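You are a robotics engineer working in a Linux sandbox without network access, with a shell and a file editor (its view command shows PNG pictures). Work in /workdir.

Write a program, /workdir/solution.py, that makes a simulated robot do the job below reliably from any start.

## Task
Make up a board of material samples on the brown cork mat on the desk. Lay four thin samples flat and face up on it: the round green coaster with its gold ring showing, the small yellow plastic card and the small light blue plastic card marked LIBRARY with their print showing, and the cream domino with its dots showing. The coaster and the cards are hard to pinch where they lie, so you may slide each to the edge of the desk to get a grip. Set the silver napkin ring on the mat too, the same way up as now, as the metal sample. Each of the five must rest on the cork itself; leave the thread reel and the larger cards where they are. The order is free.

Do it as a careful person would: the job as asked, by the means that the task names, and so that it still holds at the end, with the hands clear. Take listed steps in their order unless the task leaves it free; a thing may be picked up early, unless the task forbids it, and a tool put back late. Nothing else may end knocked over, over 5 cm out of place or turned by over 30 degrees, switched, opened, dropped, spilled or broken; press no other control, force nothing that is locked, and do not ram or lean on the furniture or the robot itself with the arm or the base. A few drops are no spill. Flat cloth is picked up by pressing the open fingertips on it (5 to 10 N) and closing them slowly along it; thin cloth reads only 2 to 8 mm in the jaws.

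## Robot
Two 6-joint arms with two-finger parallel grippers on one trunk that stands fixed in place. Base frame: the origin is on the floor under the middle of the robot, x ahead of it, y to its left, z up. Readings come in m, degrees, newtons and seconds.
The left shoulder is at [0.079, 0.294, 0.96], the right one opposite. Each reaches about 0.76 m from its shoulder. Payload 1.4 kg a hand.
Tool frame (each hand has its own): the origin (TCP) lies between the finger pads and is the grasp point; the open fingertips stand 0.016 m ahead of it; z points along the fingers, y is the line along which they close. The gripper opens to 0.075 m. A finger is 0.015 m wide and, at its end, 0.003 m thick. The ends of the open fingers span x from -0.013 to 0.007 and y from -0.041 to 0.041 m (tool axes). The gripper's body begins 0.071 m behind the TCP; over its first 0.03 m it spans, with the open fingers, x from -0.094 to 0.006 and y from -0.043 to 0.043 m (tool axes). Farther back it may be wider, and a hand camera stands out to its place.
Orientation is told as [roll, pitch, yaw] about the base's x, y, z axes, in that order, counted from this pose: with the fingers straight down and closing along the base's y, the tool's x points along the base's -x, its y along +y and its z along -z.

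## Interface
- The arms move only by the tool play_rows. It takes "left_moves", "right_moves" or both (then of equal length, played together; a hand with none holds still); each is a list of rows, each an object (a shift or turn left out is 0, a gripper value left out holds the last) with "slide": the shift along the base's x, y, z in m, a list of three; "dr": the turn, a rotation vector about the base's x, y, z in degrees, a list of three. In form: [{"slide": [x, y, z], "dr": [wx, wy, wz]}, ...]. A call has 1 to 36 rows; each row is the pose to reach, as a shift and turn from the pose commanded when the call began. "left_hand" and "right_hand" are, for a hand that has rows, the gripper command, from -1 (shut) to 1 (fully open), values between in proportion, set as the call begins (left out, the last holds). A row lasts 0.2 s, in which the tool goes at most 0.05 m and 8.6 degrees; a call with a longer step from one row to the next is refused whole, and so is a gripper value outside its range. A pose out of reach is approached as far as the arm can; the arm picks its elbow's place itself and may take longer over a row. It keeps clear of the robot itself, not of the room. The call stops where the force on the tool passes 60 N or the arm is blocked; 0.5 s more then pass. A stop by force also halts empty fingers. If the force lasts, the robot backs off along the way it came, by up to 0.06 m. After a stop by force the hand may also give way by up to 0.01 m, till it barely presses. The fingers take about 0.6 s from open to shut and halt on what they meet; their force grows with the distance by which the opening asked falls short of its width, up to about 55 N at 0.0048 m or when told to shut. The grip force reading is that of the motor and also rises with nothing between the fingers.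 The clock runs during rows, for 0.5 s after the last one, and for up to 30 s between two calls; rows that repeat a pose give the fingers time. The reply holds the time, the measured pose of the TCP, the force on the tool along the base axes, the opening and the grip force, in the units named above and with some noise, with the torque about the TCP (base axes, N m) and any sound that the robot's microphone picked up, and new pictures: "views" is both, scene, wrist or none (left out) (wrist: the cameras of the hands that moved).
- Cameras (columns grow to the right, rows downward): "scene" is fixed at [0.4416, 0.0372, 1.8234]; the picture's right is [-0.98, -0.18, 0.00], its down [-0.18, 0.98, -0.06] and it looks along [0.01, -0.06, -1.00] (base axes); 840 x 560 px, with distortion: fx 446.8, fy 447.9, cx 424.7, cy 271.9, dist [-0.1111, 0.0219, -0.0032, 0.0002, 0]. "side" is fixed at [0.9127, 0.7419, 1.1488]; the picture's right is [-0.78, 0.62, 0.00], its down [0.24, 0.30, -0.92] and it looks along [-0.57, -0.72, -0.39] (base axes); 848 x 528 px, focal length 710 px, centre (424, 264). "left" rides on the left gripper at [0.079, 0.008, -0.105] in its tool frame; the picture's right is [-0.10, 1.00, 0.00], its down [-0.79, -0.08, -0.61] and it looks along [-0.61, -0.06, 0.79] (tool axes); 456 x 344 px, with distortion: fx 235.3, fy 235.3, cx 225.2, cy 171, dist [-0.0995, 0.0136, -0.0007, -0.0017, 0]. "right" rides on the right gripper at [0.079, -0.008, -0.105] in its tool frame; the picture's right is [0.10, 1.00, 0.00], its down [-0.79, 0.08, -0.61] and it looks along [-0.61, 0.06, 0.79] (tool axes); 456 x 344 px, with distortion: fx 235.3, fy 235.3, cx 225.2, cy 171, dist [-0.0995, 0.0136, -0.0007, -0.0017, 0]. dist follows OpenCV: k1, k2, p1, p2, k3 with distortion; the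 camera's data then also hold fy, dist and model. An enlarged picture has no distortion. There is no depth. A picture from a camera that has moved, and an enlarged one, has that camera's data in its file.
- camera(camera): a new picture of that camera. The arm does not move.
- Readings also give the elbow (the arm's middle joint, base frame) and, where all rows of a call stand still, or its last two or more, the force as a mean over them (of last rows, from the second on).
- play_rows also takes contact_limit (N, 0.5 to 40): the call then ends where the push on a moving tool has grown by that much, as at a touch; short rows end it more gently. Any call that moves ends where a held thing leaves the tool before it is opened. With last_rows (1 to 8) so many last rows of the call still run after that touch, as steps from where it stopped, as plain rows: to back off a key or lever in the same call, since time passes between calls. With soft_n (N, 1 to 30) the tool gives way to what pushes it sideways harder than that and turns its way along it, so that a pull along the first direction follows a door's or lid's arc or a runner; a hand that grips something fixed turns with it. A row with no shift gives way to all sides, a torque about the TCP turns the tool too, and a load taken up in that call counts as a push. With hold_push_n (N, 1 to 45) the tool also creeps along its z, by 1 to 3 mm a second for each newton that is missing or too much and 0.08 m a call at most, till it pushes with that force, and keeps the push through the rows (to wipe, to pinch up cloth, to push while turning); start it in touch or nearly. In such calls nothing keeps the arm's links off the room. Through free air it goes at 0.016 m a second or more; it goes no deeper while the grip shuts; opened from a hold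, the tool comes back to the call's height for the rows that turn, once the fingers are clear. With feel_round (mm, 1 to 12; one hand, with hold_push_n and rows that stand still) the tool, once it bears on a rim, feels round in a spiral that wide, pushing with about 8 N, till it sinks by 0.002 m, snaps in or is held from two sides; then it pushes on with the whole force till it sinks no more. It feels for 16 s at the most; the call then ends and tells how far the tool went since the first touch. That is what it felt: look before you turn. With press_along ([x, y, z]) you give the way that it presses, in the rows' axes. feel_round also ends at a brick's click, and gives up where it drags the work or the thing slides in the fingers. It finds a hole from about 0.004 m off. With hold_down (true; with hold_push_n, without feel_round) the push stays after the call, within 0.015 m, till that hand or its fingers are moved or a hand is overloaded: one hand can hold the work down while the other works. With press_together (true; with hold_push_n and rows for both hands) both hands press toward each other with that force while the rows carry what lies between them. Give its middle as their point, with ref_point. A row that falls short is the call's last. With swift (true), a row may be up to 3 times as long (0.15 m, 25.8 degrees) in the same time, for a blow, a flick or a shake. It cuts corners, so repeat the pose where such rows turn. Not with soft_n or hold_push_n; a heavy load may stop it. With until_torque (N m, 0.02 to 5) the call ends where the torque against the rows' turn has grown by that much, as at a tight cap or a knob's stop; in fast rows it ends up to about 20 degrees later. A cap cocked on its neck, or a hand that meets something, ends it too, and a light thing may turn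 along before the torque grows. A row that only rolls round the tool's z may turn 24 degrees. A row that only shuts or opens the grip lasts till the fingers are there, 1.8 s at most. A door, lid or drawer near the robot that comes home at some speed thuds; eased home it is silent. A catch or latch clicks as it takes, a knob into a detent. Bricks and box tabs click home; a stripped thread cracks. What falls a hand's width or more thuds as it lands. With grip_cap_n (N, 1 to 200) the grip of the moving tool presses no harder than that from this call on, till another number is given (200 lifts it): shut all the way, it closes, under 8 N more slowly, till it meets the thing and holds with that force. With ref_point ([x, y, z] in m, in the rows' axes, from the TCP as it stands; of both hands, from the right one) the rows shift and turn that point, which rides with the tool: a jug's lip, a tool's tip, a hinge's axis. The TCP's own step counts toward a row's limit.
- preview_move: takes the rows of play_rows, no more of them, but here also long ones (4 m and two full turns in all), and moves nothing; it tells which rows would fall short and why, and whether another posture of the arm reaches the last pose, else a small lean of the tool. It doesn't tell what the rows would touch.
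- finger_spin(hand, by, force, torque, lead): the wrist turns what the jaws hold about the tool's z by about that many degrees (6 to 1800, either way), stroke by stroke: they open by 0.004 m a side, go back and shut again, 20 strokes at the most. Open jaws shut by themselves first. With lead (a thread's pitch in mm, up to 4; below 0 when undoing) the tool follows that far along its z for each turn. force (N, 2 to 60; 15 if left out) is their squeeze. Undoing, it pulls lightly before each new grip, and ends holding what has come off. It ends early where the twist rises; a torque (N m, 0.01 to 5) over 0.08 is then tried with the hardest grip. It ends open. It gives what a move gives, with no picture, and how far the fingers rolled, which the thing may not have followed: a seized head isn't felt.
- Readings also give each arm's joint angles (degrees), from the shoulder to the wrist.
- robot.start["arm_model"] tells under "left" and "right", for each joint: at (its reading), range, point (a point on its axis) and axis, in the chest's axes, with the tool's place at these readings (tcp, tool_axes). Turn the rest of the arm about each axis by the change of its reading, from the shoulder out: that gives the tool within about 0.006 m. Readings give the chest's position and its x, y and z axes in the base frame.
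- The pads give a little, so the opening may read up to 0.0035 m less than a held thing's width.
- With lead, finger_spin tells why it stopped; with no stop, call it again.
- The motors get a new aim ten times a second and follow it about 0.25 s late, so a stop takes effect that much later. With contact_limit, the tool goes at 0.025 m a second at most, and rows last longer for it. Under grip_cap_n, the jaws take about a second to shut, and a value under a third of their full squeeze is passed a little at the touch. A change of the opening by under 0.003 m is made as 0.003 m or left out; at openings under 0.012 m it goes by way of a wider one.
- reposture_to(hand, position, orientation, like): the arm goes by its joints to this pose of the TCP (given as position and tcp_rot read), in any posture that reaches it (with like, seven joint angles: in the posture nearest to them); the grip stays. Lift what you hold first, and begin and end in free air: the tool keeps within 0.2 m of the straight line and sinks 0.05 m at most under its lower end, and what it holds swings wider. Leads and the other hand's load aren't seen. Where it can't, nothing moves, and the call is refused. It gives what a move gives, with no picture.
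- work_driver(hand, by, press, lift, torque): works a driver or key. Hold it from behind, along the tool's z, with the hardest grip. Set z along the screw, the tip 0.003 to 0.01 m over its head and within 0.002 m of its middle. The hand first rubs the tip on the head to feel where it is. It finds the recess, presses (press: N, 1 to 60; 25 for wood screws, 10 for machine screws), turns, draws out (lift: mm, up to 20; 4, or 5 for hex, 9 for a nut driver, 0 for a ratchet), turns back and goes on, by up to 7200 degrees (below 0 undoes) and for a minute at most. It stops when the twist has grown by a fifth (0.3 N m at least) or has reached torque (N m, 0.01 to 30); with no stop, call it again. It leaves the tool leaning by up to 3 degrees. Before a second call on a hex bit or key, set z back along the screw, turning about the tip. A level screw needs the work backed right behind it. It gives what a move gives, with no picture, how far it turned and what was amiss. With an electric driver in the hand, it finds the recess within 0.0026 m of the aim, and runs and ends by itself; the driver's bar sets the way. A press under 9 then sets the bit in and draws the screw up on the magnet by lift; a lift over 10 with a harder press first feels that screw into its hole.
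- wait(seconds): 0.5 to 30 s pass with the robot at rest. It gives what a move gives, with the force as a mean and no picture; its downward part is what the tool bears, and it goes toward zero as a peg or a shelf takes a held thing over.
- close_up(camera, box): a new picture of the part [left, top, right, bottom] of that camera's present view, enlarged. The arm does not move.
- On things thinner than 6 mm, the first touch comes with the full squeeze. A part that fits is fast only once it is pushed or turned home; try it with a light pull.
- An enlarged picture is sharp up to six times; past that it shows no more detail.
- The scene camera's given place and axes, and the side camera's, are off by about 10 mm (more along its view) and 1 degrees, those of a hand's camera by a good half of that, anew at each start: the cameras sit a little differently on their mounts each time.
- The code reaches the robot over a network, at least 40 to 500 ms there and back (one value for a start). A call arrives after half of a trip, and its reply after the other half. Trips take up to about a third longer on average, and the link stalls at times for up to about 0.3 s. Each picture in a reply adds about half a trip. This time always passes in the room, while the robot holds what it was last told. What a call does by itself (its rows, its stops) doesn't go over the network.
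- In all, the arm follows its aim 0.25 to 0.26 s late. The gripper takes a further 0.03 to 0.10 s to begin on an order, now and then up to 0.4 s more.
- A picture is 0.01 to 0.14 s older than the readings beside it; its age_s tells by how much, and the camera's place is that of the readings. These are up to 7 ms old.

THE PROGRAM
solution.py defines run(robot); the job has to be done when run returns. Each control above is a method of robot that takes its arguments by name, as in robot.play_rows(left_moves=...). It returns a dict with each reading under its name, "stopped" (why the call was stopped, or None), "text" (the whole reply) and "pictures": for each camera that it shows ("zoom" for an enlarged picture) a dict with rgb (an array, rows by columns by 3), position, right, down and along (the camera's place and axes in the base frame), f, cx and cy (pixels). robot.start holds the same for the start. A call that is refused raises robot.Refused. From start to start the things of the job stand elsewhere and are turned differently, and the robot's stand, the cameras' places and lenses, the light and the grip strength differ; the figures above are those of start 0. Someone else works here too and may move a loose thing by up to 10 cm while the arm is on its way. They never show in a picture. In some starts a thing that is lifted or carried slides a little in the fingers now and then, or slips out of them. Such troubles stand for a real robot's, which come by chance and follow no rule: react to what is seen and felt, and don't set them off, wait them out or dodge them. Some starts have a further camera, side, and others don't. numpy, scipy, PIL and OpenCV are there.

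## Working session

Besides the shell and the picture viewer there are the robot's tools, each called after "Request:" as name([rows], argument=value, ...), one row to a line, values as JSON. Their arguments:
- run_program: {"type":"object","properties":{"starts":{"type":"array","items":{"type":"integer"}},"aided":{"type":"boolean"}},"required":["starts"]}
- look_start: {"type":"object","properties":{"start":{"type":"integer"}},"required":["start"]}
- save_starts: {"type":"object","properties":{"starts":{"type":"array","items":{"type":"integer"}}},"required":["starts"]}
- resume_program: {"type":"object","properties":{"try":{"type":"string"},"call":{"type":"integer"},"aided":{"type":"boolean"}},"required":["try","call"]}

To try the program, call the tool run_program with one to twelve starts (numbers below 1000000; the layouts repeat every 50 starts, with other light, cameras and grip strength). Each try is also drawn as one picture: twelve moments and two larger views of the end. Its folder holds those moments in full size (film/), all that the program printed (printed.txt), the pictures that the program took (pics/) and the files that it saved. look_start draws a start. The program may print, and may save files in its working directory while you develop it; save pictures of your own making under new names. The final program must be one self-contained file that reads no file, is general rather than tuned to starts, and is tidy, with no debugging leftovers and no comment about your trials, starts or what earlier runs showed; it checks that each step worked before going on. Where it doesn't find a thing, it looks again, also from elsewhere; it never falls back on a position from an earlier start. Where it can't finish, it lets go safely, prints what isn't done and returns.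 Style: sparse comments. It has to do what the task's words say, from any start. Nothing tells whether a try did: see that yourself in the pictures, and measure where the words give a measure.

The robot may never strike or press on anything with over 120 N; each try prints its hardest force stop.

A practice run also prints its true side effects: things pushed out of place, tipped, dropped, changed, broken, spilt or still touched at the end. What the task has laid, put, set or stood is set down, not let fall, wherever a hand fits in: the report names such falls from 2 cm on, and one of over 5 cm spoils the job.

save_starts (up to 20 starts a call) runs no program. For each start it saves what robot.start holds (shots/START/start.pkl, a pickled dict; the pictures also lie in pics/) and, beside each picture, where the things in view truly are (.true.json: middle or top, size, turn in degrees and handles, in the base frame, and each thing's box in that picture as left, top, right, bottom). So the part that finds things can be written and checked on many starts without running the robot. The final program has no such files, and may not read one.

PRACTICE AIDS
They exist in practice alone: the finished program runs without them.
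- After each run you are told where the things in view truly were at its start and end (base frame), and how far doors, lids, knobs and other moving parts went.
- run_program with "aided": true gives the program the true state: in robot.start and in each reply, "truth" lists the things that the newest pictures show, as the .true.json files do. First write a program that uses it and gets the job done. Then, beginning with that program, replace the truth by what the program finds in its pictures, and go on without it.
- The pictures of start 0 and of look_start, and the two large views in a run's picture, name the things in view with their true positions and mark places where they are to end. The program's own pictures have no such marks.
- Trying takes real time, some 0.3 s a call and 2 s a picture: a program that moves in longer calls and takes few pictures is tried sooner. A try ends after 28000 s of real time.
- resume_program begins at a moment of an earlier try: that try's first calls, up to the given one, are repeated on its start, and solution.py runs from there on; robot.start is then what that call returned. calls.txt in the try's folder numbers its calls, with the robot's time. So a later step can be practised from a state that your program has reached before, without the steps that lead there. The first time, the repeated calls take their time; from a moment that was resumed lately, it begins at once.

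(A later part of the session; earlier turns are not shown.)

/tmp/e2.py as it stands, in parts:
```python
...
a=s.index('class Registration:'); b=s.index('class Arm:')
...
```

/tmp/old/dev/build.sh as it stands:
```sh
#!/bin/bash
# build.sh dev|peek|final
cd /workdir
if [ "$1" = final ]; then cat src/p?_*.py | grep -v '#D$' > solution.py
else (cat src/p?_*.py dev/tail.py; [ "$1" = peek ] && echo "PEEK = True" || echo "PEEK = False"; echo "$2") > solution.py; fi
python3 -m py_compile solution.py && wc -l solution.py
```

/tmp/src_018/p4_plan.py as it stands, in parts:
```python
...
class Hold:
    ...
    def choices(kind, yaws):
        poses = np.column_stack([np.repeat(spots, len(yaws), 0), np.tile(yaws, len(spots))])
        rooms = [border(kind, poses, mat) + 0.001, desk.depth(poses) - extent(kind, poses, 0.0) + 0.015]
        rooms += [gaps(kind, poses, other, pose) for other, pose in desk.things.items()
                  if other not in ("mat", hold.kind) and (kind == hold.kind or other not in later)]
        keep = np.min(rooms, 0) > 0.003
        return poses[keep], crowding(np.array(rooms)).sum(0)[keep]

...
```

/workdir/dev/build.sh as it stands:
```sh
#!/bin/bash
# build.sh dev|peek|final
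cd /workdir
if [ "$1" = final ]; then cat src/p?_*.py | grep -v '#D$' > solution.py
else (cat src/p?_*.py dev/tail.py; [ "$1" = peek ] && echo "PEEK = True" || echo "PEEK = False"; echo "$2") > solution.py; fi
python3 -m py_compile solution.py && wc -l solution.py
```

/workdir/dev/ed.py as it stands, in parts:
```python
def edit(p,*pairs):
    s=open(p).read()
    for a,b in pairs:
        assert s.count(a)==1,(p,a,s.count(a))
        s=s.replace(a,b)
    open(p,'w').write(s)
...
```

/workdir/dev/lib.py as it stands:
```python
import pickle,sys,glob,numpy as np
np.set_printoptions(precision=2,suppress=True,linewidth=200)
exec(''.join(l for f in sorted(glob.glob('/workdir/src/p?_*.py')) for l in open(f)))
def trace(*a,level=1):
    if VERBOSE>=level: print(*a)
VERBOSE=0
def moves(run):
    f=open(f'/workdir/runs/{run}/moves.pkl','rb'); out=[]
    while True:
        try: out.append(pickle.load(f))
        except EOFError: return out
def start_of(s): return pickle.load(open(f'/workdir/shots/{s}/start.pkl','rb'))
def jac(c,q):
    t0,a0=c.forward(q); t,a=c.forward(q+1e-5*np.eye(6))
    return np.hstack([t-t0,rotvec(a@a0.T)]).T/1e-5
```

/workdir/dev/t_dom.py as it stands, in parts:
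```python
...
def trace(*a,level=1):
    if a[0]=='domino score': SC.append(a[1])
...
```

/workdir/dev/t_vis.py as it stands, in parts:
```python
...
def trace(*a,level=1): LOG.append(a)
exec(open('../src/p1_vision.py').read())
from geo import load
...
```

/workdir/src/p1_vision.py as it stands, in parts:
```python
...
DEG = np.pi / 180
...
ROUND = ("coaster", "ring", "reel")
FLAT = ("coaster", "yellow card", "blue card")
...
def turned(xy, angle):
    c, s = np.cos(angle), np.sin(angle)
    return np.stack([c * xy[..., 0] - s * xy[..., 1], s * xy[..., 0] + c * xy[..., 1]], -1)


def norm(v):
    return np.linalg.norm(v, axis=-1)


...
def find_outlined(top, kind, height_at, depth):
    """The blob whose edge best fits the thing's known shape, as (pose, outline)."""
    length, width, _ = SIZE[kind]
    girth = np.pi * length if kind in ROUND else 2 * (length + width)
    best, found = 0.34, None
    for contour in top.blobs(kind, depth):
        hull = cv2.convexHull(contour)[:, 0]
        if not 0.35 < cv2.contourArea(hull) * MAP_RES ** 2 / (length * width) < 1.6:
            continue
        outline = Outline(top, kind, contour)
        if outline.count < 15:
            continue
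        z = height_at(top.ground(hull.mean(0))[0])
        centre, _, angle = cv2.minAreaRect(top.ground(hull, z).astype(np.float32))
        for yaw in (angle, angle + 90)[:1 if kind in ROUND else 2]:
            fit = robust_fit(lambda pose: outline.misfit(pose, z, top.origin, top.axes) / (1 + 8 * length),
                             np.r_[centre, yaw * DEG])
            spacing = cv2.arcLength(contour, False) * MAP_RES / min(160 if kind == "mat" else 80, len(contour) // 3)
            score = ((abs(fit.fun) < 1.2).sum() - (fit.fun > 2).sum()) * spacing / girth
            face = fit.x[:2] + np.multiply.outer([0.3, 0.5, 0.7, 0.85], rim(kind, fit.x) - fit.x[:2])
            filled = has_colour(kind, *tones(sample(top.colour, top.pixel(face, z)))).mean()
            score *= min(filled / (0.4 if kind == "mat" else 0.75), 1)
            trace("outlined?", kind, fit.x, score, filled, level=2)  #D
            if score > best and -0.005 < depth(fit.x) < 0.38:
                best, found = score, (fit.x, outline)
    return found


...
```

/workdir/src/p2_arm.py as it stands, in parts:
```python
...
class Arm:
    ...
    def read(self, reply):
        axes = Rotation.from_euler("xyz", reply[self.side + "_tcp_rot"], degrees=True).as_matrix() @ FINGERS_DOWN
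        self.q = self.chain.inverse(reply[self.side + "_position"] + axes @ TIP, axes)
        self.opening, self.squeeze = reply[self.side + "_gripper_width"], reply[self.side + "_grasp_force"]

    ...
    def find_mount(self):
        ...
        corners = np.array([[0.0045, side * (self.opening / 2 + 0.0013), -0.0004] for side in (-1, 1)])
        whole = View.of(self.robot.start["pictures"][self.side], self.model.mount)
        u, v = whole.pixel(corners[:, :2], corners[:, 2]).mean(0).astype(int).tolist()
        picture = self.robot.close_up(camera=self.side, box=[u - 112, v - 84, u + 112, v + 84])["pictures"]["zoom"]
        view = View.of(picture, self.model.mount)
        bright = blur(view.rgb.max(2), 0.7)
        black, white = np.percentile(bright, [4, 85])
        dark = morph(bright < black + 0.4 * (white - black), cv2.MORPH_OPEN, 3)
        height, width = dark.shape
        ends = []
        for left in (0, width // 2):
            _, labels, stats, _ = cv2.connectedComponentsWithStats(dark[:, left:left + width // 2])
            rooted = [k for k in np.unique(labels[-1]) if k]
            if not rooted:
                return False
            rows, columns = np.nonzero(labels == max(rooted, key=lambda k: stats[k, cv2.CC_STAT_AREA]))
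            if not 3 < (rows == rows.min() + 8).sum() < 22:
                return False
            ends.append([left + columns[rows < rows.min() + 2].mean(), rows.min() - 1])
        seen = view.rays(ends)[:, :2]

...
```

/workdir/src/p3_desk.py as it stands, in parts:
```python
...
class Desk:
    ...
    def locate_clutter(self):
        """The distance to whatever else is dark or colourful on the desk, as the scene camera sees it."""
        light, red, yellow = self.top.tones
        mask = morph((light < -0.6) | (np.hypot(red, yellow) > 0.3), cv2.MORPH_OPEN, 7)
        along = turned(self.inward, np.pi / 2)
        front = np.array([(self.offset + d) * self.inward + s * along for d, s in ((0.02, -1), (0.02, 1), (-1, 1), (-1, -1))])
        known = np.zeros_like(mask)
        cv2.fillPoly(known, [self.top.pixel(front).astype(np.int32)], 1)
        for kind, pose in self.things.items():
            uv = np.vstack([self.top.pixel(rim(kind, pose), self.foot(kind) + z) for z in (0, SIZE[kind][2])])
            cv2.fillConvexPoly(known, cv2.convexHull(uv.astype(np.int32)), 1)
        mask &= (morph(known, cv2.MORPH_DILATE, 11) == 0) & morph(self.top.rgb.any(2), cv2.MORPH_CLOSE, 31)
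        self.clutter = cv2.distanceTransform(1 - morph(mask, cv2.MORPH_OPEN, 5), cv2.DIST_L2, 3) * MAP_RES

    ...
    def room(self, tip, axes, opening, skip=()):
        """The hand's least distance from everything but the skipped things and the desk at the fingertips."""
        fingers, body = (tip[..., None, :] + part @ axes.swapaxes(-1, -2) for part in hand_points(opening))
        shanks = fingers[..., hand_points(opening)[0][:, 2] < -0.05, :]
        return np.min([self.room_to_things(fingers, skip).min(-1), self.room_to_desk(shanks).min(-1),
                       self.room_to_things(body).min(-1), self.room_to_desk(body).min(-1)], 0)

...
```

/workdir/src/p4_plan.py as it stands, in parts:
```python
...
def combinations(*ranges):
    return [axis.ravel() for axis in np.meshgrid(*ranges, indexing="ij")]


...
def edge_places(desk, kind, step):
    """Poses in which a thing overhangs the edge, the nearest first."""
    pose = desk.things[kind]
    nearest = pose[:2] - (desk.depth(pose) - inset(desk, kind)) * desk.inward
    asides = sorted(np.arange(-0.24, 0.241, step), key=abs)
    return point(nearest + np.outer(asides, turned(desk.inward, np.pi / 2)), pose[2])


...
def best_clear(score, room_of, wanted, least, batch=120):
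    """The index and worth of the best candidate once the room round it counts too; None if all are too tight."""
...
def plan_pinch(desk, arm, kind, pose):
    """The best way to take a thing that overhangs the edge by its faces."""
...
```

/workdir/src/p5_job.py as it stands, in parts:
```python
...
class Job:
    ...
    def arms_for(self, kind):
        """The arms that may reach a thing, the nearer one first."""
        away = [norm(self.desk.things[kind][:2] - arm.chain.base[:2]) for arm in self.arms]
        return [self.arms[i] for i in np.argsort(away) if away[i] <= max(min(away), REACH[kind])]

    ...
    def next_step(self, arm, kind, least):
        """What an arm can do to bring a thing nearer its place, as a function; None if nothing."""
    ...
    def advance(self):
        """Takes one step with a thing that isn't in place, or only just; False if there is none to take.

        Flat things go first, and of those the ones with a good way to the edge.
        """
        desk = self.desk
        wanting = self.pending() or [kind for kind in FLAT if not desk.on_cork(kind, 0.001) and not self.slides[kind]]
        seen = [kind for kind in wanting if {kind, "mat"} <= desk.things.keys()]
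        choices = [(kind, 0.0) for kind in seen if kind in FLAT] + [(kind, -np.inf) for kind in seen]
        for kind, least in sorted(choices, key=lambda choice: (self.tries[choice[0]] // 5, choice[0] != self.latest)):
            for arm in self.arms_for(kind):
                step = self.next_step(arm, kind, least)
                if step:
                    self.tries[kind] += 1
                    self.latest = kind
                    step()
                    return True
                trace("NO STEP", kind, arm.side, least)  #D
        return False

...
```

```bash
cd /workdir && python3 - <<'E'
exec(open('dev/ed.py').read())
edit('src/p1_vision.py',("best, found = 0.34, None","best, found = 0.41, None"))
edit('src/p5_job.py',("""        choices = [(kind, 0.0) for kind in seen if kind in FLAT] + [(kind, -np.inf) for kind in seen]
        for kind, least in sorted(choices, key=lambda choice: (self.tries[choice[0]] // 5, choice[0] != self.latest)):
            for arm in self.arms_for(kind):
                step = self.next_step(arm, kind, least)
                if step:
                    self.tries[kind] += 1
                    self.latest = kind
                    step()
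                    return True
                trace("NO STEP", kind, arm.side, least)  #D
""","""        choices = [(kind, self.arms_for(kind)[0], 0.0) for kind in seen if kind in FLAT]
        choices += [(kind, arm, -np.inf) for kind in seen for arm in self.arms_for(kind)]
        choices.sort(key=lambda choice: (self.tries[choice[0]] // 5, choice[0] != self.latest))
        for kind, arm, least in choices:
            step = self.next_step(arm, kind, least)
            if step:
                self.tries[kind] += 1
                self.latest = kind
                step()
                return True
            trace("NO STEP", kind, arm.side, least)  #D
"""))
E
dev/tr.sh 020_start36 175 195 | cut -c1-220; dev/tr.sh 020_start66 232 256 | grep -v sight | cut -c1-200
```

```text
[175] survey [ 0.9953 -0.097 ] 0.3869 mat:0.501,0.069,84 yellow card:0.356,-0.499,164 blue card:0.537,0.400,113 domino:0.639,-0.058,-139 ring:0.458,0.301,0 reel:0.581,-0.290,0 coaster:0.472,0.138,-0
[175] PINCH yellow card right depth 0.0159 bite 0.0287 10.0 0.7334 [-72.43 -28.19 100.52 17.83 77.3 -8.5 ]
[177] sight right [('yellow card', 51, 1.0)] [-13.58 5.35 0.25] [ 0.2376 -0.042 0.2108]
[177] follow yellow card 51 1.0 [14.09 -6.01 -0.1 -0.61]
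[177] there? yellow card [14.09 -6.01]
[177] SETBACK the yellow card isn't where it was
[183] survey [ 0.9953 -0.097 ] 0.3869 mat:0.501,0.069,84 yellow card:0.356,-0.499,164 blue card:0.537,0.400,113 domino:0.639,-0.058,-139 ring:0.458,0.301,0 reel:0.581,-0.290,0 coaster:0.472,0.138,-0
[183] PINCH yellow card right depth 0.0159 bite 0.0287 10.0 0.7333 [-72.43 -28.19 100.52 17.83 77.3 -8.5 ]
[185] sight right [('yellow card', 48, 1.0)] [-14.31 5.63 0.8 ] [ 0.2833 -0.0382 0.2424]
[185] follow yellow card 48 1.0 [ 1.07 -0.23 -0.15 -0.42]
[185] there? yellow card [ 1.07 -0.23]
[186] reached [ 0.2897 -0.5167 0.7331] miss [-0.3067 0.106 0.1098]
[187] reached [ 0.334 -0.5009 0.7327] miss [-0.27 1.13 -0.24]
[189] TRUE expired card (0.362, -0.504, 0.74) -16.0 10
[189] pinched 0.0 51.2 [0.08 0.44 3.38]
[190] TRUE expired card (0.382, -0.507, 0.745) -16.0 11
[191] TRUE expired card (0.523, -0.298, 0.762) -11.0 21
[192] TRUE expired card (0.479, -0.01, 0.771) -8.0 30
[193] follow mat 145 1.0 [ 0.0152 0.2736 -0.0009 -0.9481]
[193] there? mat [0.0152 0.2736]
[194] sight right [('mat', 109, 1.0)] [ 2.75 -1.12 2.14] [0.2113 0.075 0.2606]
[194] follow yellow card 42 1.0 [-17.37 -7.4 0.26 -0.17]
[195] TRUE expired card (0.459, -0.016, 0.782) -8.0 30
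[232] survey [0.9995 0.0302] 0.3808 mat:0.499,0.102,13 blue card:0.383,0.589,51 domino:0.640,-0.173,-121 ring:0.580,0.306,0 reel:0.608,-0.244,0 coaster:0.453,0.121,45 yellow card:0.573,0.077,26
[232] PINCH blue card left depth 0.0198 bite 0.025 10.0 0.514 [ 68.06 -18.62 110.95 -67.99 -65.08 -64.34]
[234] follow blue card 45 1.0 [ 0.0943 -0.2701 -0.4179 -0.2264]
[234] there? blue card [ 0.0943 -0.2701]
[235] reached [0.317 0.5776 0.7338] miss [-0.0977 0.7665 0.4957]
[236] reached [0.3607 0.5783 0.7334] miss [0.6199 0.1882 0.0777]
[238] TRUE expired card (0.383, 0.568, 0.74) -129.0 10
[238] pinched 0.0 56.8 [ 0.5988 -0.5697 0.6638]
[239] TRUE expired card (0.402, 0.57, 0.747) -129.0 10
[240] TRUE expired card (0.555, 0.143, 0.775) -157.0 30
[241] TRUE expired card (0.557, 0.141, 0.775) -156.0 30
[242] follow mat 145 1.0 [ 0.0076 0.0813 -0.0032 -0.5748]
[242] there? mat [0.0076 0.0813]
[243] follow blue card 30 1.0 [-3.64 0.59 0.31 1.05]
[243] SET blue card [0.554 0.1574 0.3313] 54.0 [ -5.69 -41.95 110.69 -36.03 -22.26 -73.99]
[244] TRUE expired card (0.557, 0.141, 0.772) -157.0 30
[244] reached [0.5365 0.1592 0.7859] miss [ 1.05 -0.19 1.15]
[245] TRUE expired card (0.556, 0.14, 0.763) -157.0 30
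[246] TRUE expired card (0.555, 0.141, 0.759) -158.0 26
[247] TRUE expired card (0.55, 0.131, 0.738) -149.0 0
[247] lowered [ 1.37 -0.08 1.61]
[256] survey [0.9995 0.0302] 0.3808 mat:0.499,0.102,13 domino:0.640,-0.173,-121 ring:0.580,0.306,0 reel:0.608,-0.244,0 coaster:0.453,0.121,45 yellow card:0.573,0.077,26 blue card:0.549,0.148,30
[256] GRASP domino right 0.024 44.0 -1.67 [ 3.21 -22.33 46.15 36.91 35.08 -44.84]
```

```bash
cd /workdir && dev/build.sh final && (python3 -m pyflakes solution.py 2>&1 | head; grep -n -E "trace|peek|#D|truth|open\(|imwrite|pickle" solution.py; awk 'length>125' solution.py | cut -c1-160; python3 - <<'E'
import ast,re
src=open('/workdir/solution.py').read(); t=ast.parse(src)
names=[n.name for n in ast.walk(t) if isinstance(n,(ast.FunctionDef,ast.ClassDef))]+[x.id for n in t.body if isinstance(n,ast.Assign) for tt in n.targets for x in ast.walk(tt) if isinstance(x,ast.Name)]+[a.asname or a.name for n in t.body if isinstance(n,(ast.Import,ast.ImportFrom)) for a in n.names]
print([n for n in set(names) if len(re.findall(r'\b'+n+r'\b',src))<2])
for f in ast.walk(t):
    if isinstance(f,ast.FunctionDef):
        st={n.id for n in ast.walk(f) if isinstance(n,ast.Name) and isinstance(n.ctx,ast.Store)}|{a.arg for a in f.args.args}
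        ld={n.id for n in ast.walk(f) if isinstance(n,ast.Name) and isinstance(n.ctx,ast.Load)}
        u=st-ld-{'_','self','cls'}
        if u: print(f.name,u)
attrs={n.attr for n in ast.walk(t) if isinstance(n,ast.Attribute) and isinstance(n.ctx,ast.Store)}-{n.attr for n in ast.walk(t) if isinstance(n,ast.Attribute) and isinstance(n.ctx,ast.Load)}
print(attrs)
E
); python3 dev/mock.py 11 36 27
```

```text
1793 solution.py
python3.13: No module named pyflakes
        front = np.array([(self.offset + d) * self.inward + s * along for d, s in ((0.02, -1), (0.02, 1), (-1, 1), (-1, -1))])
    turn, pitch, back = combinations(turns, np.arange(44, steepest + 1, 2) * DEG, [0] if kind in ROUND else [-0.008, 0, 0.008])
    best = best_clear(score, lambda some: np.array([desk.room(tips[:, k], axes[k], opening[k], (kind,)).min() for k in some]),
        pinches = [(plan_pinch(desk, arm, kind, end), norm(end - desk.things[kind])) for end in edge_places(desk, kind, 0.06)]
[]
find_mount {'height'}
set()
020_start61 [] rC pC rY pY rB pB gD gR 16s
020_start77 [] rC pC <NO STEP yellow card right 0.0> rB pB <NO STEP yellow card right 0.0> rY pY gD gR 20s
020_start36 [] rC pC rY pY rB pB gD gR 15s
```

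```bash
cd /workdir && python3 - <<'E'
exec(open('dev/ed.py').read())
edit('src/p2_arm.py',("""        height, width = dark.shape
        ends = []
        for left in (0, width // 2):
            _, labels, stats, _ = cv2.connectedComponentsWithStats(dark[:, left:left + width // 2])
""","""        half, ends = dark.shape[1] // 2, []
        for left in (0, half):
            _, labels, stats, _ = cv2.connectedComponentsWithStats(dark[:, left:left + half])
"""))
edit('src/p3_desk.py',("""        along = turned(self.inward, np.pi / 2)
        front = np.array([(self.offset + d) * self.inward + s * along for d, s in ((0.02, -1), (0.02, 1), (-1, 1), (-1, -1))])
""","""        corners = np.array([[0.02, -1], [0.02, 1], [-1, 1], [-1, -1]]) + [self.offset, 0]
        front = corners @ [self.inward, turned(self.inward, np.pi / 2)]
"""))
edit('src/p4_plan.py',("""    turn, pitch, back = combinations(turns, np.arange(44, steepest + 1, 2) * DEG, [0] if kind in ROUND else [-0.008, 0, 0.008])
""","""    turn, pitch, back = combinations(turns, np.arange(44, steepest + 1, 2) * DEG,
                                     [0] if kind in ROUND else [-0.008, 0, 0.008])
"""),
("""    best = best_clear(score, lambda some: np.array([desk.room(tips[:, k], axes[k], opening[k], (kind,)).min() for k in some]),
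                      0.012, 0.002, 30)
""","""    best = best_clear(score, lambda some: np.array([desk.room(tips[:, k], axes[k], opening[k], (kind,)).min()
                                                    for k in some]), 0.012, 0.002, 30)
"""),
("""        pinches = [(plan_pinch(desk, arm, kind, end), norm(end - desk.things[kind])) for end in edge_places(desk, kind, 0.06)]
""","""        pinches = [(plan_pinch(desk, arm, kind, end), norm(end - desk.things[kind]))
                   for end in edge_places(desk, kind, 0.06)]
"""))
E
dev/build.sh dev && python3 dev/mock.py 3 26
```

```text
1897 solution.py
018_start53 [] rC pC rY pY rB pB gD gR 18s
018_start26 [] rC pC rY pY sB pB gD gR 19s
```

Request:
run_program(starts=[75,76,78,79,80,81,83,84,85,86,87,88])

```text
start 75: the program ran to its end; ended at 497 s after 258 calls; force stops 0; side effects: none; picture: runs/021_start75/film.png
truly, at the start (base frame, m): coaster middle [0.455, -0.084, 0.746], turned -26.0 degrees; cork mat middle [0.501, 0.114, 0.747], turned -176.0 degrees; expired card middle [0.527, -0.3, 0.744], turned 14.0 degrees; expired card middle [0.461, 0.267, 0.744], turned 5.0 degrees; domino middle [0.496, -0.218, 0.747], turned 43.0 degrees; napkin ring middle [0.491, 0.357, 0.757], turned -164.0 degrees
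truly, at the end (base frame, m): coaster middle [0.428, 0.138, 0.753], turned 11.0 degrees; cork mat middle [0.501, 0.115, 0.747], turned -176.0 degrees; expired card middle [0.57, 0.077, 0.751], turned 9.0 degrees; expired card middle [0.556, 0.159, 0.751], turned -15.0 degrees; domino middle [0.422, 0.047, 0.754], turned 8.0 degrees; napkin ring middle [0.484, 0.067, 0.764], turned -164.0 degrees
truly, parts that move: label printer power button slides from 0 (shut) to 2 (open) mm: -0 at the start, -0 to -0 on the way, -0 at the end; label printer z key slides from 0 (shut) to 2 (open) mm: -0 at the start, -0 to -0 on the way, -0 at the end; battery tester test button slides from 0 (shut) to 2 (open) mm: -0 at the start, -0 to -0 on the way, -0 at the end; label printer x key slides from 0 (shut) to 2 (open) mm: -0 at the start, -0 to -0 on the way, -0 at the end; label printer a key slides from 0 (shut) to 2 (open) mm: -0 at the start, -0 to -0 on the way, -0 at the end; label printer clear button slides from 0 (shut) to 2 (open) mm: -0 at the start, -0 to -0 on the way, -0 at the end; label printer s key slides from 0 (shut) to 2 (open) mm: -0 at the start, -0 to -0 on the way, -0 at the end; label printer q key slides from 0 (shut) to 2 (open) mm: -0 at the start, -0 to -0 on the way, -0 at the end

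start 76: the program ran to its end; ended at 528 s after 257 calls; force stops 0; side effects: none; picture: runs/021_start76/film.png
truly, at the start (base frame, m): coaster middle [0.535, -0.236, 0.746], turned -40.0 degrees; cork mat middle [0.586, 0.054, 0.747], turned -180.0 degrees; expired card middle [0.58, -0.356, 0.744], turned -28.0 degrees; expired card middle [0.664, 0.236, 0.744], turned 158.0 degrees; domino middle [0.675, -0.101, 0.747], turned 76.0 degrees; napkin ring middle [0.603, 0.405, 0.757], turned 111.0 degrees
truly, at the end (base frame, m): coaster middle [0.645, 0.024, 0.753], turned 7.0 degrees; cork mat middle [0.587, 0.055, 0.747], turned 180.0 degrees; expired card middle [0.52, 0.003, 0.751], turned -1.0 degrees; expired card middle [0.56, 0.093, 0.751], turned 93.0 degrees; domino middle [0.498, 0.09, 0.754], turned 90.0 degrees; napkin ring middle [0.627, 0.11, 0.764], turned 84.0 degrees
truly, parts that move: label printer power button slides from 0 (shut) to 2 (open) mm: -0 at the start, -0 to -0 on the way, -0 at the end; label printer z key slides from 0 (shut) to 2 (open) mm: -0 at the start, -0 to -0 on the way, -0 at the end; label printer x key slides from 0 (shut) to 2 (open) mm: -0 at the start, -0 to -0 on the way, -0 at the end; battery tester test button slides from 0 (shut) to 2 (open) mm: -0 at the start, -0 to -0 on the way, -0 at the end; label printer clear button slides from 0 (shut) to 2 (open) mm: -0 at the start, -0 to -0 on the way, -0 at the end; label printer c key slides from 0 (shut) to 2 (open) mm: -0 at the start, -0 to -0 on the way, -0 at the end; label printer v key slides from 0 (shut) to 2 (open) mm: -0 at the start, -0 to -0 on the way, -0 at the end; label printer b key slides from 0 (shut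) to 2 (open) mm: -0 at the start, -0 to -0 on the way, -0 at the end
Looking again: the yellow card isn't where it was.

start 78: the program ran to its end; ended at 475 s after 267 calls; force stops 0; side effects: none; picture: runs/021_start78/film.png
truly, at the start (base frame, m): coaster middle [0.516, -0.164, 0.728], turned -79.0 degrees; cork mat middle [0.574, 0.074, 0.729], turned -92.0 degrees; expired card middle [0.56, -0.448, 0.726], turned 41.0 degrees; expired card middle [0.454, 0.305, 0.726], turned 100.0 degrees; domino middle [0.64, -0.167, 0.729], turned -106.0 degrees; napkin ring middle [0.543, 0.315, 0.739], turned -140.0 degrees; rechargeable battery middle [0.717, 0.281, 0.75], turned -90.0 degrees; rechargeable battery middle [0.717, 0.331, 0.75], turned -90.0 degrees; mobile phone middle [0.773, 0.162, 0.73], turned -90.0 degrees; rechargeable battery middle [0.762, 0.281, 0.75], turned -90.0 degrees
truly, at the end (base frame, m): coaster middle [0.548, 0.013, 0.735], turned -54.0 degrees; cork mat middle [0.576, 0.079, 0.729], turned -91.0 degrees; expired card middle [0.536, 0.141, 0.733], turned 85.0 degrees; expired card middle [0.624, 0.149, 0.733], turned 92.0 degrees; domino middle [0.637, -0.011, 0.736], turned -82.0 degrees; napkin ring middle [0.625, 0.066, 0.746], turned -163.0 degrees
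truly, parts that move: label printer power button slides from 0 (shut) to 2 (open) mm: -0 at the start, -0 to -0 on the way, -0 at the end; battery tester test button slides from 0 (shut) to 2 (open) mm: -0 at the start, -0 to -0 on the way, -0 at the end; label printer z key slides from 0 (shut) to 2 (open) mm: -0 at the start, -0 to -0 on the way, -0 at the end; label printer x key slides from 0 (shut) to 2 (open) mm: -0 at the start, -0 to -0 on the way, -0 at the end; label printer a key slides from 0 (shut) to 2 (open) mm: -0 at the start, -0 to -0 on the way, -0 at the end; label printer c key slides from 0 (shut) to 2 (open) mm: -0 at the start, -0 to -0 on the way, -0 at the end; label printer clear button slides from 0 (shut) to 2 (open) mm: -0 at the start, -0 to -0 on the way, -0 at the end; label printer s key slides from 0 (shut) to 2 (open) mm: -0 at the start, -0 to -0 on the way, -0 at the end
Looking again: the domino isn't where it was.

start 79: the program ran to its end; ended at 496 s after 267 calls; force stops 0; side effects: none; picture: runs/021_start79/film.png
truly, at the start (base frame, m): coaster middle [0.558, -0.083, 0.731], turned 92.0 degrees; cork mat middle [0.601, 0.125, 0.732], turned -85.0 degrees; expired card middle [0.592, -0.255, 0.729], turned 3.0 degrees; expired card middle [0.55, 0.47, 0.729], turned 71.0 degrees; domino middle [0.613, -0.167, 0.732], turned 161.0 degrees; napkin ring middle [0.706, 0.333, 0.742], turned -57.0 degrees
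truly, at the end (base frame, m): coaster middle [0.635, 0.063, 0.738], turned 148.0 degrees; cork mat middle [0.604, 0.128, 0.732], turned -85.0 degrees; expired card middle [0.566, 0.132, 0.736], turned 11.0 degrees; expired card middle [0.641, 0.199, 0.736], turned 96.0 degrees; domino middle [0.557, 0.021, 0.739], turned -173.0 degrees; napkin ring middle [0.545, 0.209, 0.749], turned -64.0 degrees
truly, parts that move: label printer power button slides from 0 (shut) to 2 (open) mm: -0 at the start, -0 to -0 on the way, -0 at the end; battery tester test button slides from 0 (shut) to 2 (open) mm: -0 at the start, -0 to -0 on the way, -0 at the end; laminator power switch turns from 0 (shut) to 20 (open) degrees: -0 at the start, -0 to -0 on the way, -0 at the end; label printer clear button slides from 0 (shut) to 2 (open) mm: -0 at the start, -0 to -0 on the way, -0 at the end; label printer z key slides from 0 (shut) to 2 (open) mm: -0 at the start, -0 to -0 on the way, -0 at the end; label printer x key slides from 0 (shut) to 2 (open) mm: -0 at the start, -0 to -0 on the way, -0 at the end; label printer c key slides from 0 (shut) to 2 (open) mm: -0 at the start, -0 to -0 on the way, -0 at the end; label printer v key slides from 0 (shut) to 2 (open) mm: -0 at the start, -0 to -0 on the way, -0 at the end
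Looking again: the coaster isn't where it was.
Looking again: the coaster isn't where it was.
Looking again: the yellow card isn't where it was.

start 80: the program ran to its end; ended at 424 s after 242 calls; force stops 0; side effects: none; picture: runs/021_start80/film.png
truly, at the start (base frame, m): coaster middle [0.502, -0.102, 0.745], turned 87.0 degrees; cork mat middle [0.505, 0.167, 0.746], turned -71.0 degrees; expired card middle [0.523, -0.338, 0.743], turned 56.0 degrees; expired card middle [0.418, 0.411, 0.743], turned -179.0 degrees; domino middle [0.64, -0.108, 0.746], turned 162.0 degrees; napkin ring middle [0.523, 0.42, 0.756], turned 72.0 degrees; rechargeable battery middle [0.654, 0.412, 0.767], turned -83.0 degrees; label printer power button middle [0.717, 0.026, 0.775], slid to -0.0 (shut 0.0, open 0.002); mobile phone middle [0.723, 0.299, 0.747], turned -83.0 degrees; blunt pencil middle [0.747, 0.181, 0.746], turned -169.0 degrees
truly, at the end (base frame, m): coaster middle [0.567, 0.123, 0.752], turned 155.0 degrees; cork mat middle [0.506, 0.167, 0.746], turned -71.0 degrees; expired card middle [0.466, 0.143, 0.75], turned 90.0 degrees; expired card middle [0.522, 0.238, 0.75], turned 122.0 degrees; domino middle [0.495, 0.062, 0.753], turned -165.0 degrees; napkin ring middle [0.426, 0.229, 0.763], turned 78.0 degrees
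truly, parts that move: label printer power button slides from 0 (shut) to 2 (open) mm: -0 at the start, -0 to -0 on the way, -0 at the end; battery tester test button slides from 0 (shut) to 2 (open) mm: -0 at the start, -0 to -0 on the way, -0 at the end; label printer clear button slides from 0 (shut) to 2 (open) mm: -0 at the start, -0 to -0 on the way, -0 at the end; label printer z key slides from 0 (shut) to 2 (open) mm: -0 at the start, -0 to -0 on the way, -0 at the end; label printer x key slides from 0 (shut) to 2 (open) mm: -0 at the start, -0 to -0 on the way, -0 at the end; label printer c key slides from 0 (shut) to 2 (open) mm: -0 at the start, -0 to -0 on the way, -0 at the end; label printer v key slides from 0 (shut) to 2 (open) mm: -0 at the start, -0 to -0 on the way, -0 at the end; label printer a key slides from 0 (shut) to 2 (open) mm: -0 at the start, -0 to -0 on the way, -0 at the end

start 81: the program ran to its end; ended at 488 s after 263 calls; force stops 0; side effects: none; picture: runs/021_start81/film.png
truly, at the start (base frame, m): coaster middle [0.462, -0.288, 0.745], turned -123.0 degrees; cork mat middle [0.528, 0.031, 0.745], turned 101.0 degrees; expired card middle [0.503, -0.478, 0.742], turned -170.0 degrees; expired card middle [0.574, 0.298, 0.742], turned -31.0 degrees; domino middle [0.616, -0.272, 0.746], turned 18.0 degrees; napkin ring middle [0.477, 0.237, 0.756], turned 69.0 degrees; thread reel middle [0.599, -0.374, 0.764], turned 175.0 degrees; label printer print button middle [0.698, -0.333, 0.774], slid to -0.0 (shut 0.0, open 0.002); label printer clear button middle [0.704, -0.263, 0.774], slid to -0.0 (shut 0.0, open 0.002); label printer m key middle [0.727, -0.313, 0.774], slid to -0.0 (shut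 0.0, open 0.002); label printer n key middle [0.729, -0.292, 0.774], slid to -0.0 (shut 0.0, open 0.002); label printer b key middle [0.731, -0.272, 0.774], slid to -0.0 (shut 0.0, open 0.002); label printer power button middle [0.711, -0.184, 0.774], slid to -0.0 (shut 0.0, open 0.002); label printer v key middle [0.733, -0.251, 0.774], slid to -0.0 (shut 0.0, open 0.002); label printer c key middle [0.735, -0.231, 0.774], slid to -0.0 (shut 0.0, open 0.002); label printer x key middle [0.737, -0.21, 0.774], slid to -0.0 (shut 0.0, open 0.002)
truly, at the end (base frame, m): coaster middle [0.566, -0.026, 0.752], turned -105.0 degrees; cork mat middle [0.528, 0.031, 0.745], turned 101.0 degrees; expired card middle [0.473, 0.082, 0.749], turned -86.0 degrees; expired card middle [0.552, 0.1, 0.749], turned -75.0 degrees; domino middle [0.496, -0.08, 0.753], turned 14.0 degrees; napkin ring middle [0.479, -0.001, 0.763], turned 65.0 degrees; thread reel middle [0.599, -0.374, 0.764], turned 175.0 degrees
truly, parts that move: label printer print button slides from 0 (shut) to 2 (open) mm: -0 at the start, -0 to -0 on the way, -0 at the end; label printer clear button slides from 0 (shut) to 2 (open) mm: -0 at the start, -0 to -0 on the way, -0 at the end; label printer m key slides from 0 (shut) to 2 (open) mm: -0 at the start, -0 to -0 on the way, -0 at the end; label printer n key slides from 0 (shut) to 2 (open) mm: -0 at the start, -0 to -0 on the way, -0 at the end; label printer b key slides from 0 (shut) to 2 (open) mm: -0 at the start, -0 to -0 on the way, -0 at the end; label printer power button slides from 0 (shut) to 2 (open) mm: -0 at the start, -0 to -0 on the way, -0 at the end; label printer v key slides from 0 (shut) to 2 (open) mm: -0 at the start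, -0 to -0 on the way, -0 at the end; label printer c key slides from 0 (shut) to 2 (open) mm: -0 at the start, -0 to -0 on the way, -0 at the end
Looking again: the blue card didn't get to the mat.

start 83: the program ran to its end; ended at 457 s after 236 calls; force stops 0; side effects: none; picture: runs/021_start83/film.png
truly, at the start (base frame, m): coaster middle [0.561, -0.193, 0.737], turned -177.0 degrees; cork mat middle [0.51, 0.189, 0.737], turned 101.0 degrees; expired card middle [0.586, -0.307, 0.734], turned 75.0 degrees; expired card middle [0.447, 0.412, 0.734], turned -113.0 degrees; domino middle [0.674, -0.16, 0.738], turned 134.0 degrees; napkin ring middle [0.604, 0.386, 0.748], turned -45.0 degrees; rechargeable battery middle [0.704, 0.344, 0.758], turned -86.0 degrees; rechargeable battery middle [0.701, 0.394, 0.758], turned -86.0 degrees
truly, at the end (base frame, m): coaster middle [0.56, 0.135, 0.744], turned -124.0 degrees; cork mat middle [0.511, 0.19, 0.737], turned 100.0 degrees; expired card middle [0.469, 0.107, 0.741], turned 96.0 degrees; expired card middle [0.54, 0.254, 0.741], turned -79.0 degrees; domino middle [0.468, 0.196, 0.745], turned 150.0 degrees; napkin ring middle [0.452, 0.265, 0.755], turned -50.0 degrees
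truly, parts that move: label printer power button slides from 0 (shut) to 2 (open) mm: -0 at the start, -0 to -0 on the way, -0 at the end; label printer z key slides from 0 (shut) to 2 (open) mm: -0 at the start, -0 to -0 on the way, -0 at the end; battery tester test button slides from 0 (shut) to 2 (open) mm: -0 at the start, -0 to -0 on the way, -0 at the end; label printer clear button slides from 0 (shut) to 2 (open) mm: -0 at the start, -0 to -0 on the way, -0 at the end; label printer x key slides from 0 (shut) to 2 (open) mm: -0 at the start, -0 to -0 on the way, -0 at the end; label printer c key slides from 0 (shut) to 2 (open) mm: -0 at the start, -0 to -0 on the way, -0 at the end; label printer v key slides from 0 (shut) to 2 (open) mm: -0 at the start, -0 to -0 on the way, -0 at the end; label printer b key slides from 0 (shut) to 2 (open) mm: -0 at the start, -0 to -0 on the way, -0 at the end
Looking again: the coaster isn't where it was.

start 84: the program ran to its end; ended at 504 s after 254 calls; force stops 0; side effects: none; picture: runs/021_start84/film.png
truly, at the start (base frame, m): coaster middle [0.518, -0.115, 0.739], turned -17.0 degrees; cork mat middle [0.482, 0.101, 0.74], turned 91.0 degrees; expired card middle [0.532, -0.286, 0.737], turned 135.0 degrees; expired card middle [0.477, 0.424, 0.737], turned -167.0 degrees; domino middle [0.557, -0.211, 0.74], turned 32.0 degrees; napkin ring middle [0.541, 0.32, 0.75], turned 172.0 degrees
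truly, at the end (base frame, m): coaster middle [0.453, 0.035, 0.746], turned -5.0 degrees; cork mat middle [0.482, 0.102, 0.74], turned 91.0 degrees; expired card middle [0.418, 0.143, 0.744], turned -90.0 degrees; expired card middle [0.51, 0.181, 0.744], turned 178.0 degrees; domino middle [0.536, 0.023, 0.747], turned 60.0 degrees; napkin ring middle [0.522, 0.103, 0.757], turned 165.0 degrees
truly, parts that move: label printer power button slides from 0 (shut) to 2 (open) mm: -0 at the start, -0 to -0 on the way, -0 at the end; battery tester test button slides from 0 (shut) to 2 (open) mm: -0 at the start, -0 to -0 on the way, -0 at the end; label printer clear button slides from 0 (shut) to 2 (open) mm: -0 at the start, -0 to -0 on the way, -0 at the end; label printer z key slides from 0 (shut) to 2 (open) mm: -0 at the start, -0 to -0 on the way, -0 at the end; label printer x key slides from 0 (shut) to 2 (open) mm: -0 at the start, -0 to -0 on the way, -0 at the end; label printer c key slides from 0 (shut) to 2 (open) mm: -0 at the start, -0 to -0 on the way, -0 at the end; label printer v key slides from 0 (shut) to 2 (open) mm: -0 at the start, -0 to -0 on the way, -0 at the end; label printer print button slides from 0 (shut) to 2 (open) mm: -0 at the start, -0 to -0 on the way, -0 at the end
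Looking again: the domino isn't where it was.

start 85: the program ran to its end; ended at 477 s after 277 calls; force stops 0; side effects: none; picture: runs/021_start85/film.png
truly, at the start (base frame, m): coaster middle [0.546, -0.154, 0.743], turned 83.0 degrees; cork mat middle [0.612, 0.08, 0.744], turned 85.0 degrees; expired card middle [0.537, -0.368, 0.741], turned 157.0 degrees; expired card middle [0.565, 0.28, 0.741], turned 69.0 degrees; domino middle [0.687, -0.22, 0.744], turned -174.0 degrees; napkin ring middle [0.629, 0.387, 0.754], turned -143.0 degrees
truly, at the end (base frame, m): coaster middle [0.64, 0.004, 0.75], turned 128.0 degrees; cork mat middle [0.611, 0.08, 0.744], turned 85.0 degrees; expired card middle [0.601, 0.093, 0.748], turned -169.0 degrees; expired card middle [0.581, 0.168, 0.748], turned 2.0 degrees; domino middle [0.553, 0.011, 0.751], turned -105.0 degrees; napkin ring middle [0.669, 0.163, 0.761], turned -157.0 degrees
truly, parts that move: label printer power button slides from 0 (shut) to 2 (open) mm: -0 at the start, -0 to -0 on the way, -0 at the end; battery tester test button slides from 0 (shut) to 2 (open) mm: -0 at the start, -0 to -0 on the way, -0 at the end; label printer z key slides from 0 (shut) to 2 (open) mm: -0 at the start, -0 to -0 on the way, -0 at the end; label printer clear button slides from 0 (shut) to 2 (open) mm: -0 at the start, -0 to -0 on the way, -0 at the end; label printer x key slides from 0 (shut) to 2 (open) mm: -0 at the start, -0 to -0 on the way, -0 at the end; label printer c key slides from 0 (shut) to 2 (open) mm: -0 at the start, -0 to -0 on the way, -0 at the end; label printer a key slides from 0 (shut) to 2 (open) mm: -0 at the start, -0 to -0 on the way,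 -0 at the end; label printer v key slides from 0 (shut) to 2 (open) mm: -0 at the start, -0 to -0 on the way, -0 at the end

start 86: the program ran to its end; ended at 653 s after 301 calls; force stops 0; side effects: none; picture: runs/021_start86/film.png
truly, at the start (base frame, m): coaster middle [0.583, -0.164, 0.734], turned 103.0 degrees; cork mat middle [0.503, 0.065, 0.734], turned -95.0 degrees; expired card middle [0.501, -0.306, 0.731], turned -16.0 degrees; expired card middle [0.537, 0.396, 0.731], turned 114.0 degrees; domino middle [0.642, -0.061, 0.735], turned 42.0 degrees; napkin ring middle [0.459, 0.296, 0.745], turned 180.0 degrees; rechargeable battery middle [0.714, 0.287, 0.755], turned -95.0 degrees; thread reel middle [0.585, -0.294, 0.753], turned 175.0 degrees; rechargeable battery middle [0.719, 0.337, 0.755], turned -95.0 degrees; mobile phone middle [0.759, 0.162, 0.735], turned -95.0 degrees; rechargeable battery middle [0.759, 0.283, 0.755], turned -95.0 degrees; rechargeable battery middle [0.763, 0.333, 0.755], turned -95.0 degrees; blunt pencil middle [0.758, 0.042, 0.735], turned 179.0 degrees
truly, at the end (base frame, m): coaster middle [0.537, 0.121, 0.741], turned 105.0 degrees; cork mat middle [0.504, 0.066, 0.734], turned -95.0 degrees; expired card middle [0.46, -0.013, 0.738], turned -6.0 degrees; expired card middle [0.549, -0.011, 0.738], turned 83.0 degrees; domino middle [0.458, 0.156, 0.742], turned 75.0 degrees; napkin ring middle [0.462, 0.064, 0.752], turned 178.0 degrees; thread reel middle [0.585, -0.294, 0.753], turned 175.0 degrees
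truly, parts that move: label printer power button slides from 0 (shut) to 2 (open) mm: -0 at the start, -0 to -0 on the way, -0 at the end; battery tester test button slides from 0 (shut) to 2 (open) mm: -0 at the start, -0 to -0 on the way, -0 at the end; label printer clear button slides from 0 (shut) to 2 (open) mm: -0 at the start, -0 to -0 on the way, -0 at the end; label printer z key slides from 0 (shut) to 2 (open) mm: -0 at the start, -0 to -0 on the way, -0 at the end; label printer x key slides from 0 (shut) to 2 (open) mm: -0 at the start, -0 to -0 on the way, -0 at the end; label printer print button slides from 0 (shut) to 2 (open) mm: -0 at the start, -0 to -0 on the way, -0 at the end; label printer c key slides from 0 (shut) to 2 (open) mm: -0 at the start, -0 to -0 on the way, -0 at the end; label printer v key slides from 0 (shut) to 2 (open) mm: -0 at the start, -0 to -0 on the way, -0 at the end
Looking again: the yellow card isn't where it was.

start 87: the program ran to its end; ended at 512 s after 249 calls; force stops 0; side effects: none; picture: runs/021_start87/film.png
truly, at the start (base frame, m): coaster middle [0.497, -0.223, 0.738], turned -61.0 degrees; cork mat middle [0.545, 0.065, 0.738], turned 179.0 degrees; expired card middle [0.524, -0.362, 0.735], turned 7.0 degrees; expired card middle [0.461, 0.25, 0.735], turned 175.0 degrees; domino middle [0.523, -0.1, 0.739], turned 100.0 degrees; napkin ring middle [0.585, 0.31, 0.749], turned 77.0 degrees; thread reel middle [0.62, -0.334, 0.757], turned 179.0 degrees; recipe card middle [0.707, -0.446, 0.735], turned -88.0 degrees
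truly, at the end (base frame, m): coaster middle [0.617, 0.099, 0.745], turned 10.0 degrees; cork mat middle [0.545, 0.067, 0.738], turned 179.0 degrees; expired card middle [0.48, 0.024, 0.742], turned 11.0 degrees; expired card middle [0.484, 0.105, 0.742], turned -179.0 degrees; domino middle [0.557, 0.023, 0.746], turned 105.0 degrees; napkin ring middle [0.613, 0.013, 0.756], turned 48.0 degrees
truly, parts that move: label printer power button slides from 0 (shut) to 2 (open) mm: -0 at the start, -0 to -0 on the way, -0 at the end; battery tester test button slides from 0 (shut) to 2 (open) mm: -0 at the start, -0 to -0 on the way, -0 at the end; label printer z key slides from 0 (shut) to 2 (open) mm: -0 at the start, -0 to -0 on the way, -0 at the end; label printer x key slides from 0 (shut) to 2 (open) mm: -0 at the start, -0 to -0 on the way, -0 at the end; label printer a key slides from 0 (shut) to 2 (open) mm: -0 at the start, -0 to -0 on the way, -0 at the end; label printer s key slides from 0 (shut) to 2 (open) mm: -0 at the start, -0 to -0 on the way, -0 at the end; label printer c key slides from 0 (shut) to 2 (open) mm: -0 at the start, -0 to -0 on the way, -0 at the end; label printer clear button slides from 0 (shut) to 2 (open) mm: -0 at the start, -0 to -0 on the way, -0 at the end

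start 88: the program ran to its end; ended at 156 s after 207 calls; force stops 0; side effects: none; picture: runs/021_start88/film.png
truly, at the start (base frame, m): coaster middle [0.56, -0.205, 0.747], turned 92.0 degrees; cork mat middle [0.602, 0.057, 0.748], turned 92.0 degrees; expired card middle [0.547, -0.416, 0.745], turned -28.0 degrees; expired card middle [0.479, 0.243, 0.745], turned -176.0 degrees; domino middle [0.656, -0.165, 0.748], turned -63.0 degrees; napkin ring middle [0.597, 0.376, 0.758], turned -30.0 degrees; thread reel middle [0.652, -0.299, 0.767], turned 178.0 degrees
truly, at the end (base frame, m): coaster middle [0.56, -0.205, 0.747], turned 92.0 degrees; cork mat middle [0.602, 0.057, 0.748], turned 92.0 degrees; expired card middle [0.547, -0.416, 0.745], turned -28.0 degrees; expired card middle [0.479, 0.243, 0.745], turned -176.0 degrees; domino middle [0.656, -0.165, 0.748], turned -63.0 degrees; napkin ring middle [0.597, 0.376, 0.758], turned -30.0 degrees
Looking again: the mat isn't to be seen.
Looking again: the mat isn't to be seen.
Looking again: the mat isn't to be seen.
Looking again: the mat isn't to be seen.
Looking again: the mat isn't to be seen.
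Looking again: the mat isn't to be seen.
Looking again: the mat isn't to be seen.
Looking again: the mat isn't to be seen.
Looking again: the mat isn't to be seen.
Looking again: the mat isn't to be seen.
Looking again: the mat isn't to be seen.
Looking again: the mat isn't to be seen.
Looking again: the mat isn't to be seen.
Looking again: the mat isn't to be seen.
Looking again: the mat isn't to be seen.
Looking again: the mat isn't to be seen.
Looking again: the mat isn't to be seen.
Looking again: the mat isn't to be seen.
Looking again: the mat isn't to be seen.
Looking again: the mat isn't to be seen.
Looking again: the mat isn't to be seen.
Looking again: the mat isn't to be seen.
Looking again: the mat isn't to be seen.
Looking again: the mat isn't to be seen.
Looking again: the mat isn't to be seen.
Looking again: the mat isn't to be seen.
Looking again: the mat isn't to be seen.
Looking again: the mat isn't to be seen.
Looking again: the mat isn't to be seen.
Looking again: the mat isn't to be seen.
Looking again: the mat isn't to be seen.
Looking again: the mat isn't to be seen.
Looking again: the mat isn't to be seen.
Looking again: the mat isn't to be seen.
Looking again: the mat isn't to be seen.
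Looking again: the mat isn't to be seen.
Looking again: the mat isn't to be seen.
Looking again: the mat isn't to be seen.
Looking again: the mat isn't to be seen.
Looking again: the mat isn't to be seen.
Looking again: the mat isn't to be seen.
Not done: the coaster wasn't found.
Not done: the yellow card isn't in place on the mat.
Not done: the blue card wasn't found.
Not done: the domino wasn't found.
Not done: the ring wasn't found.
```

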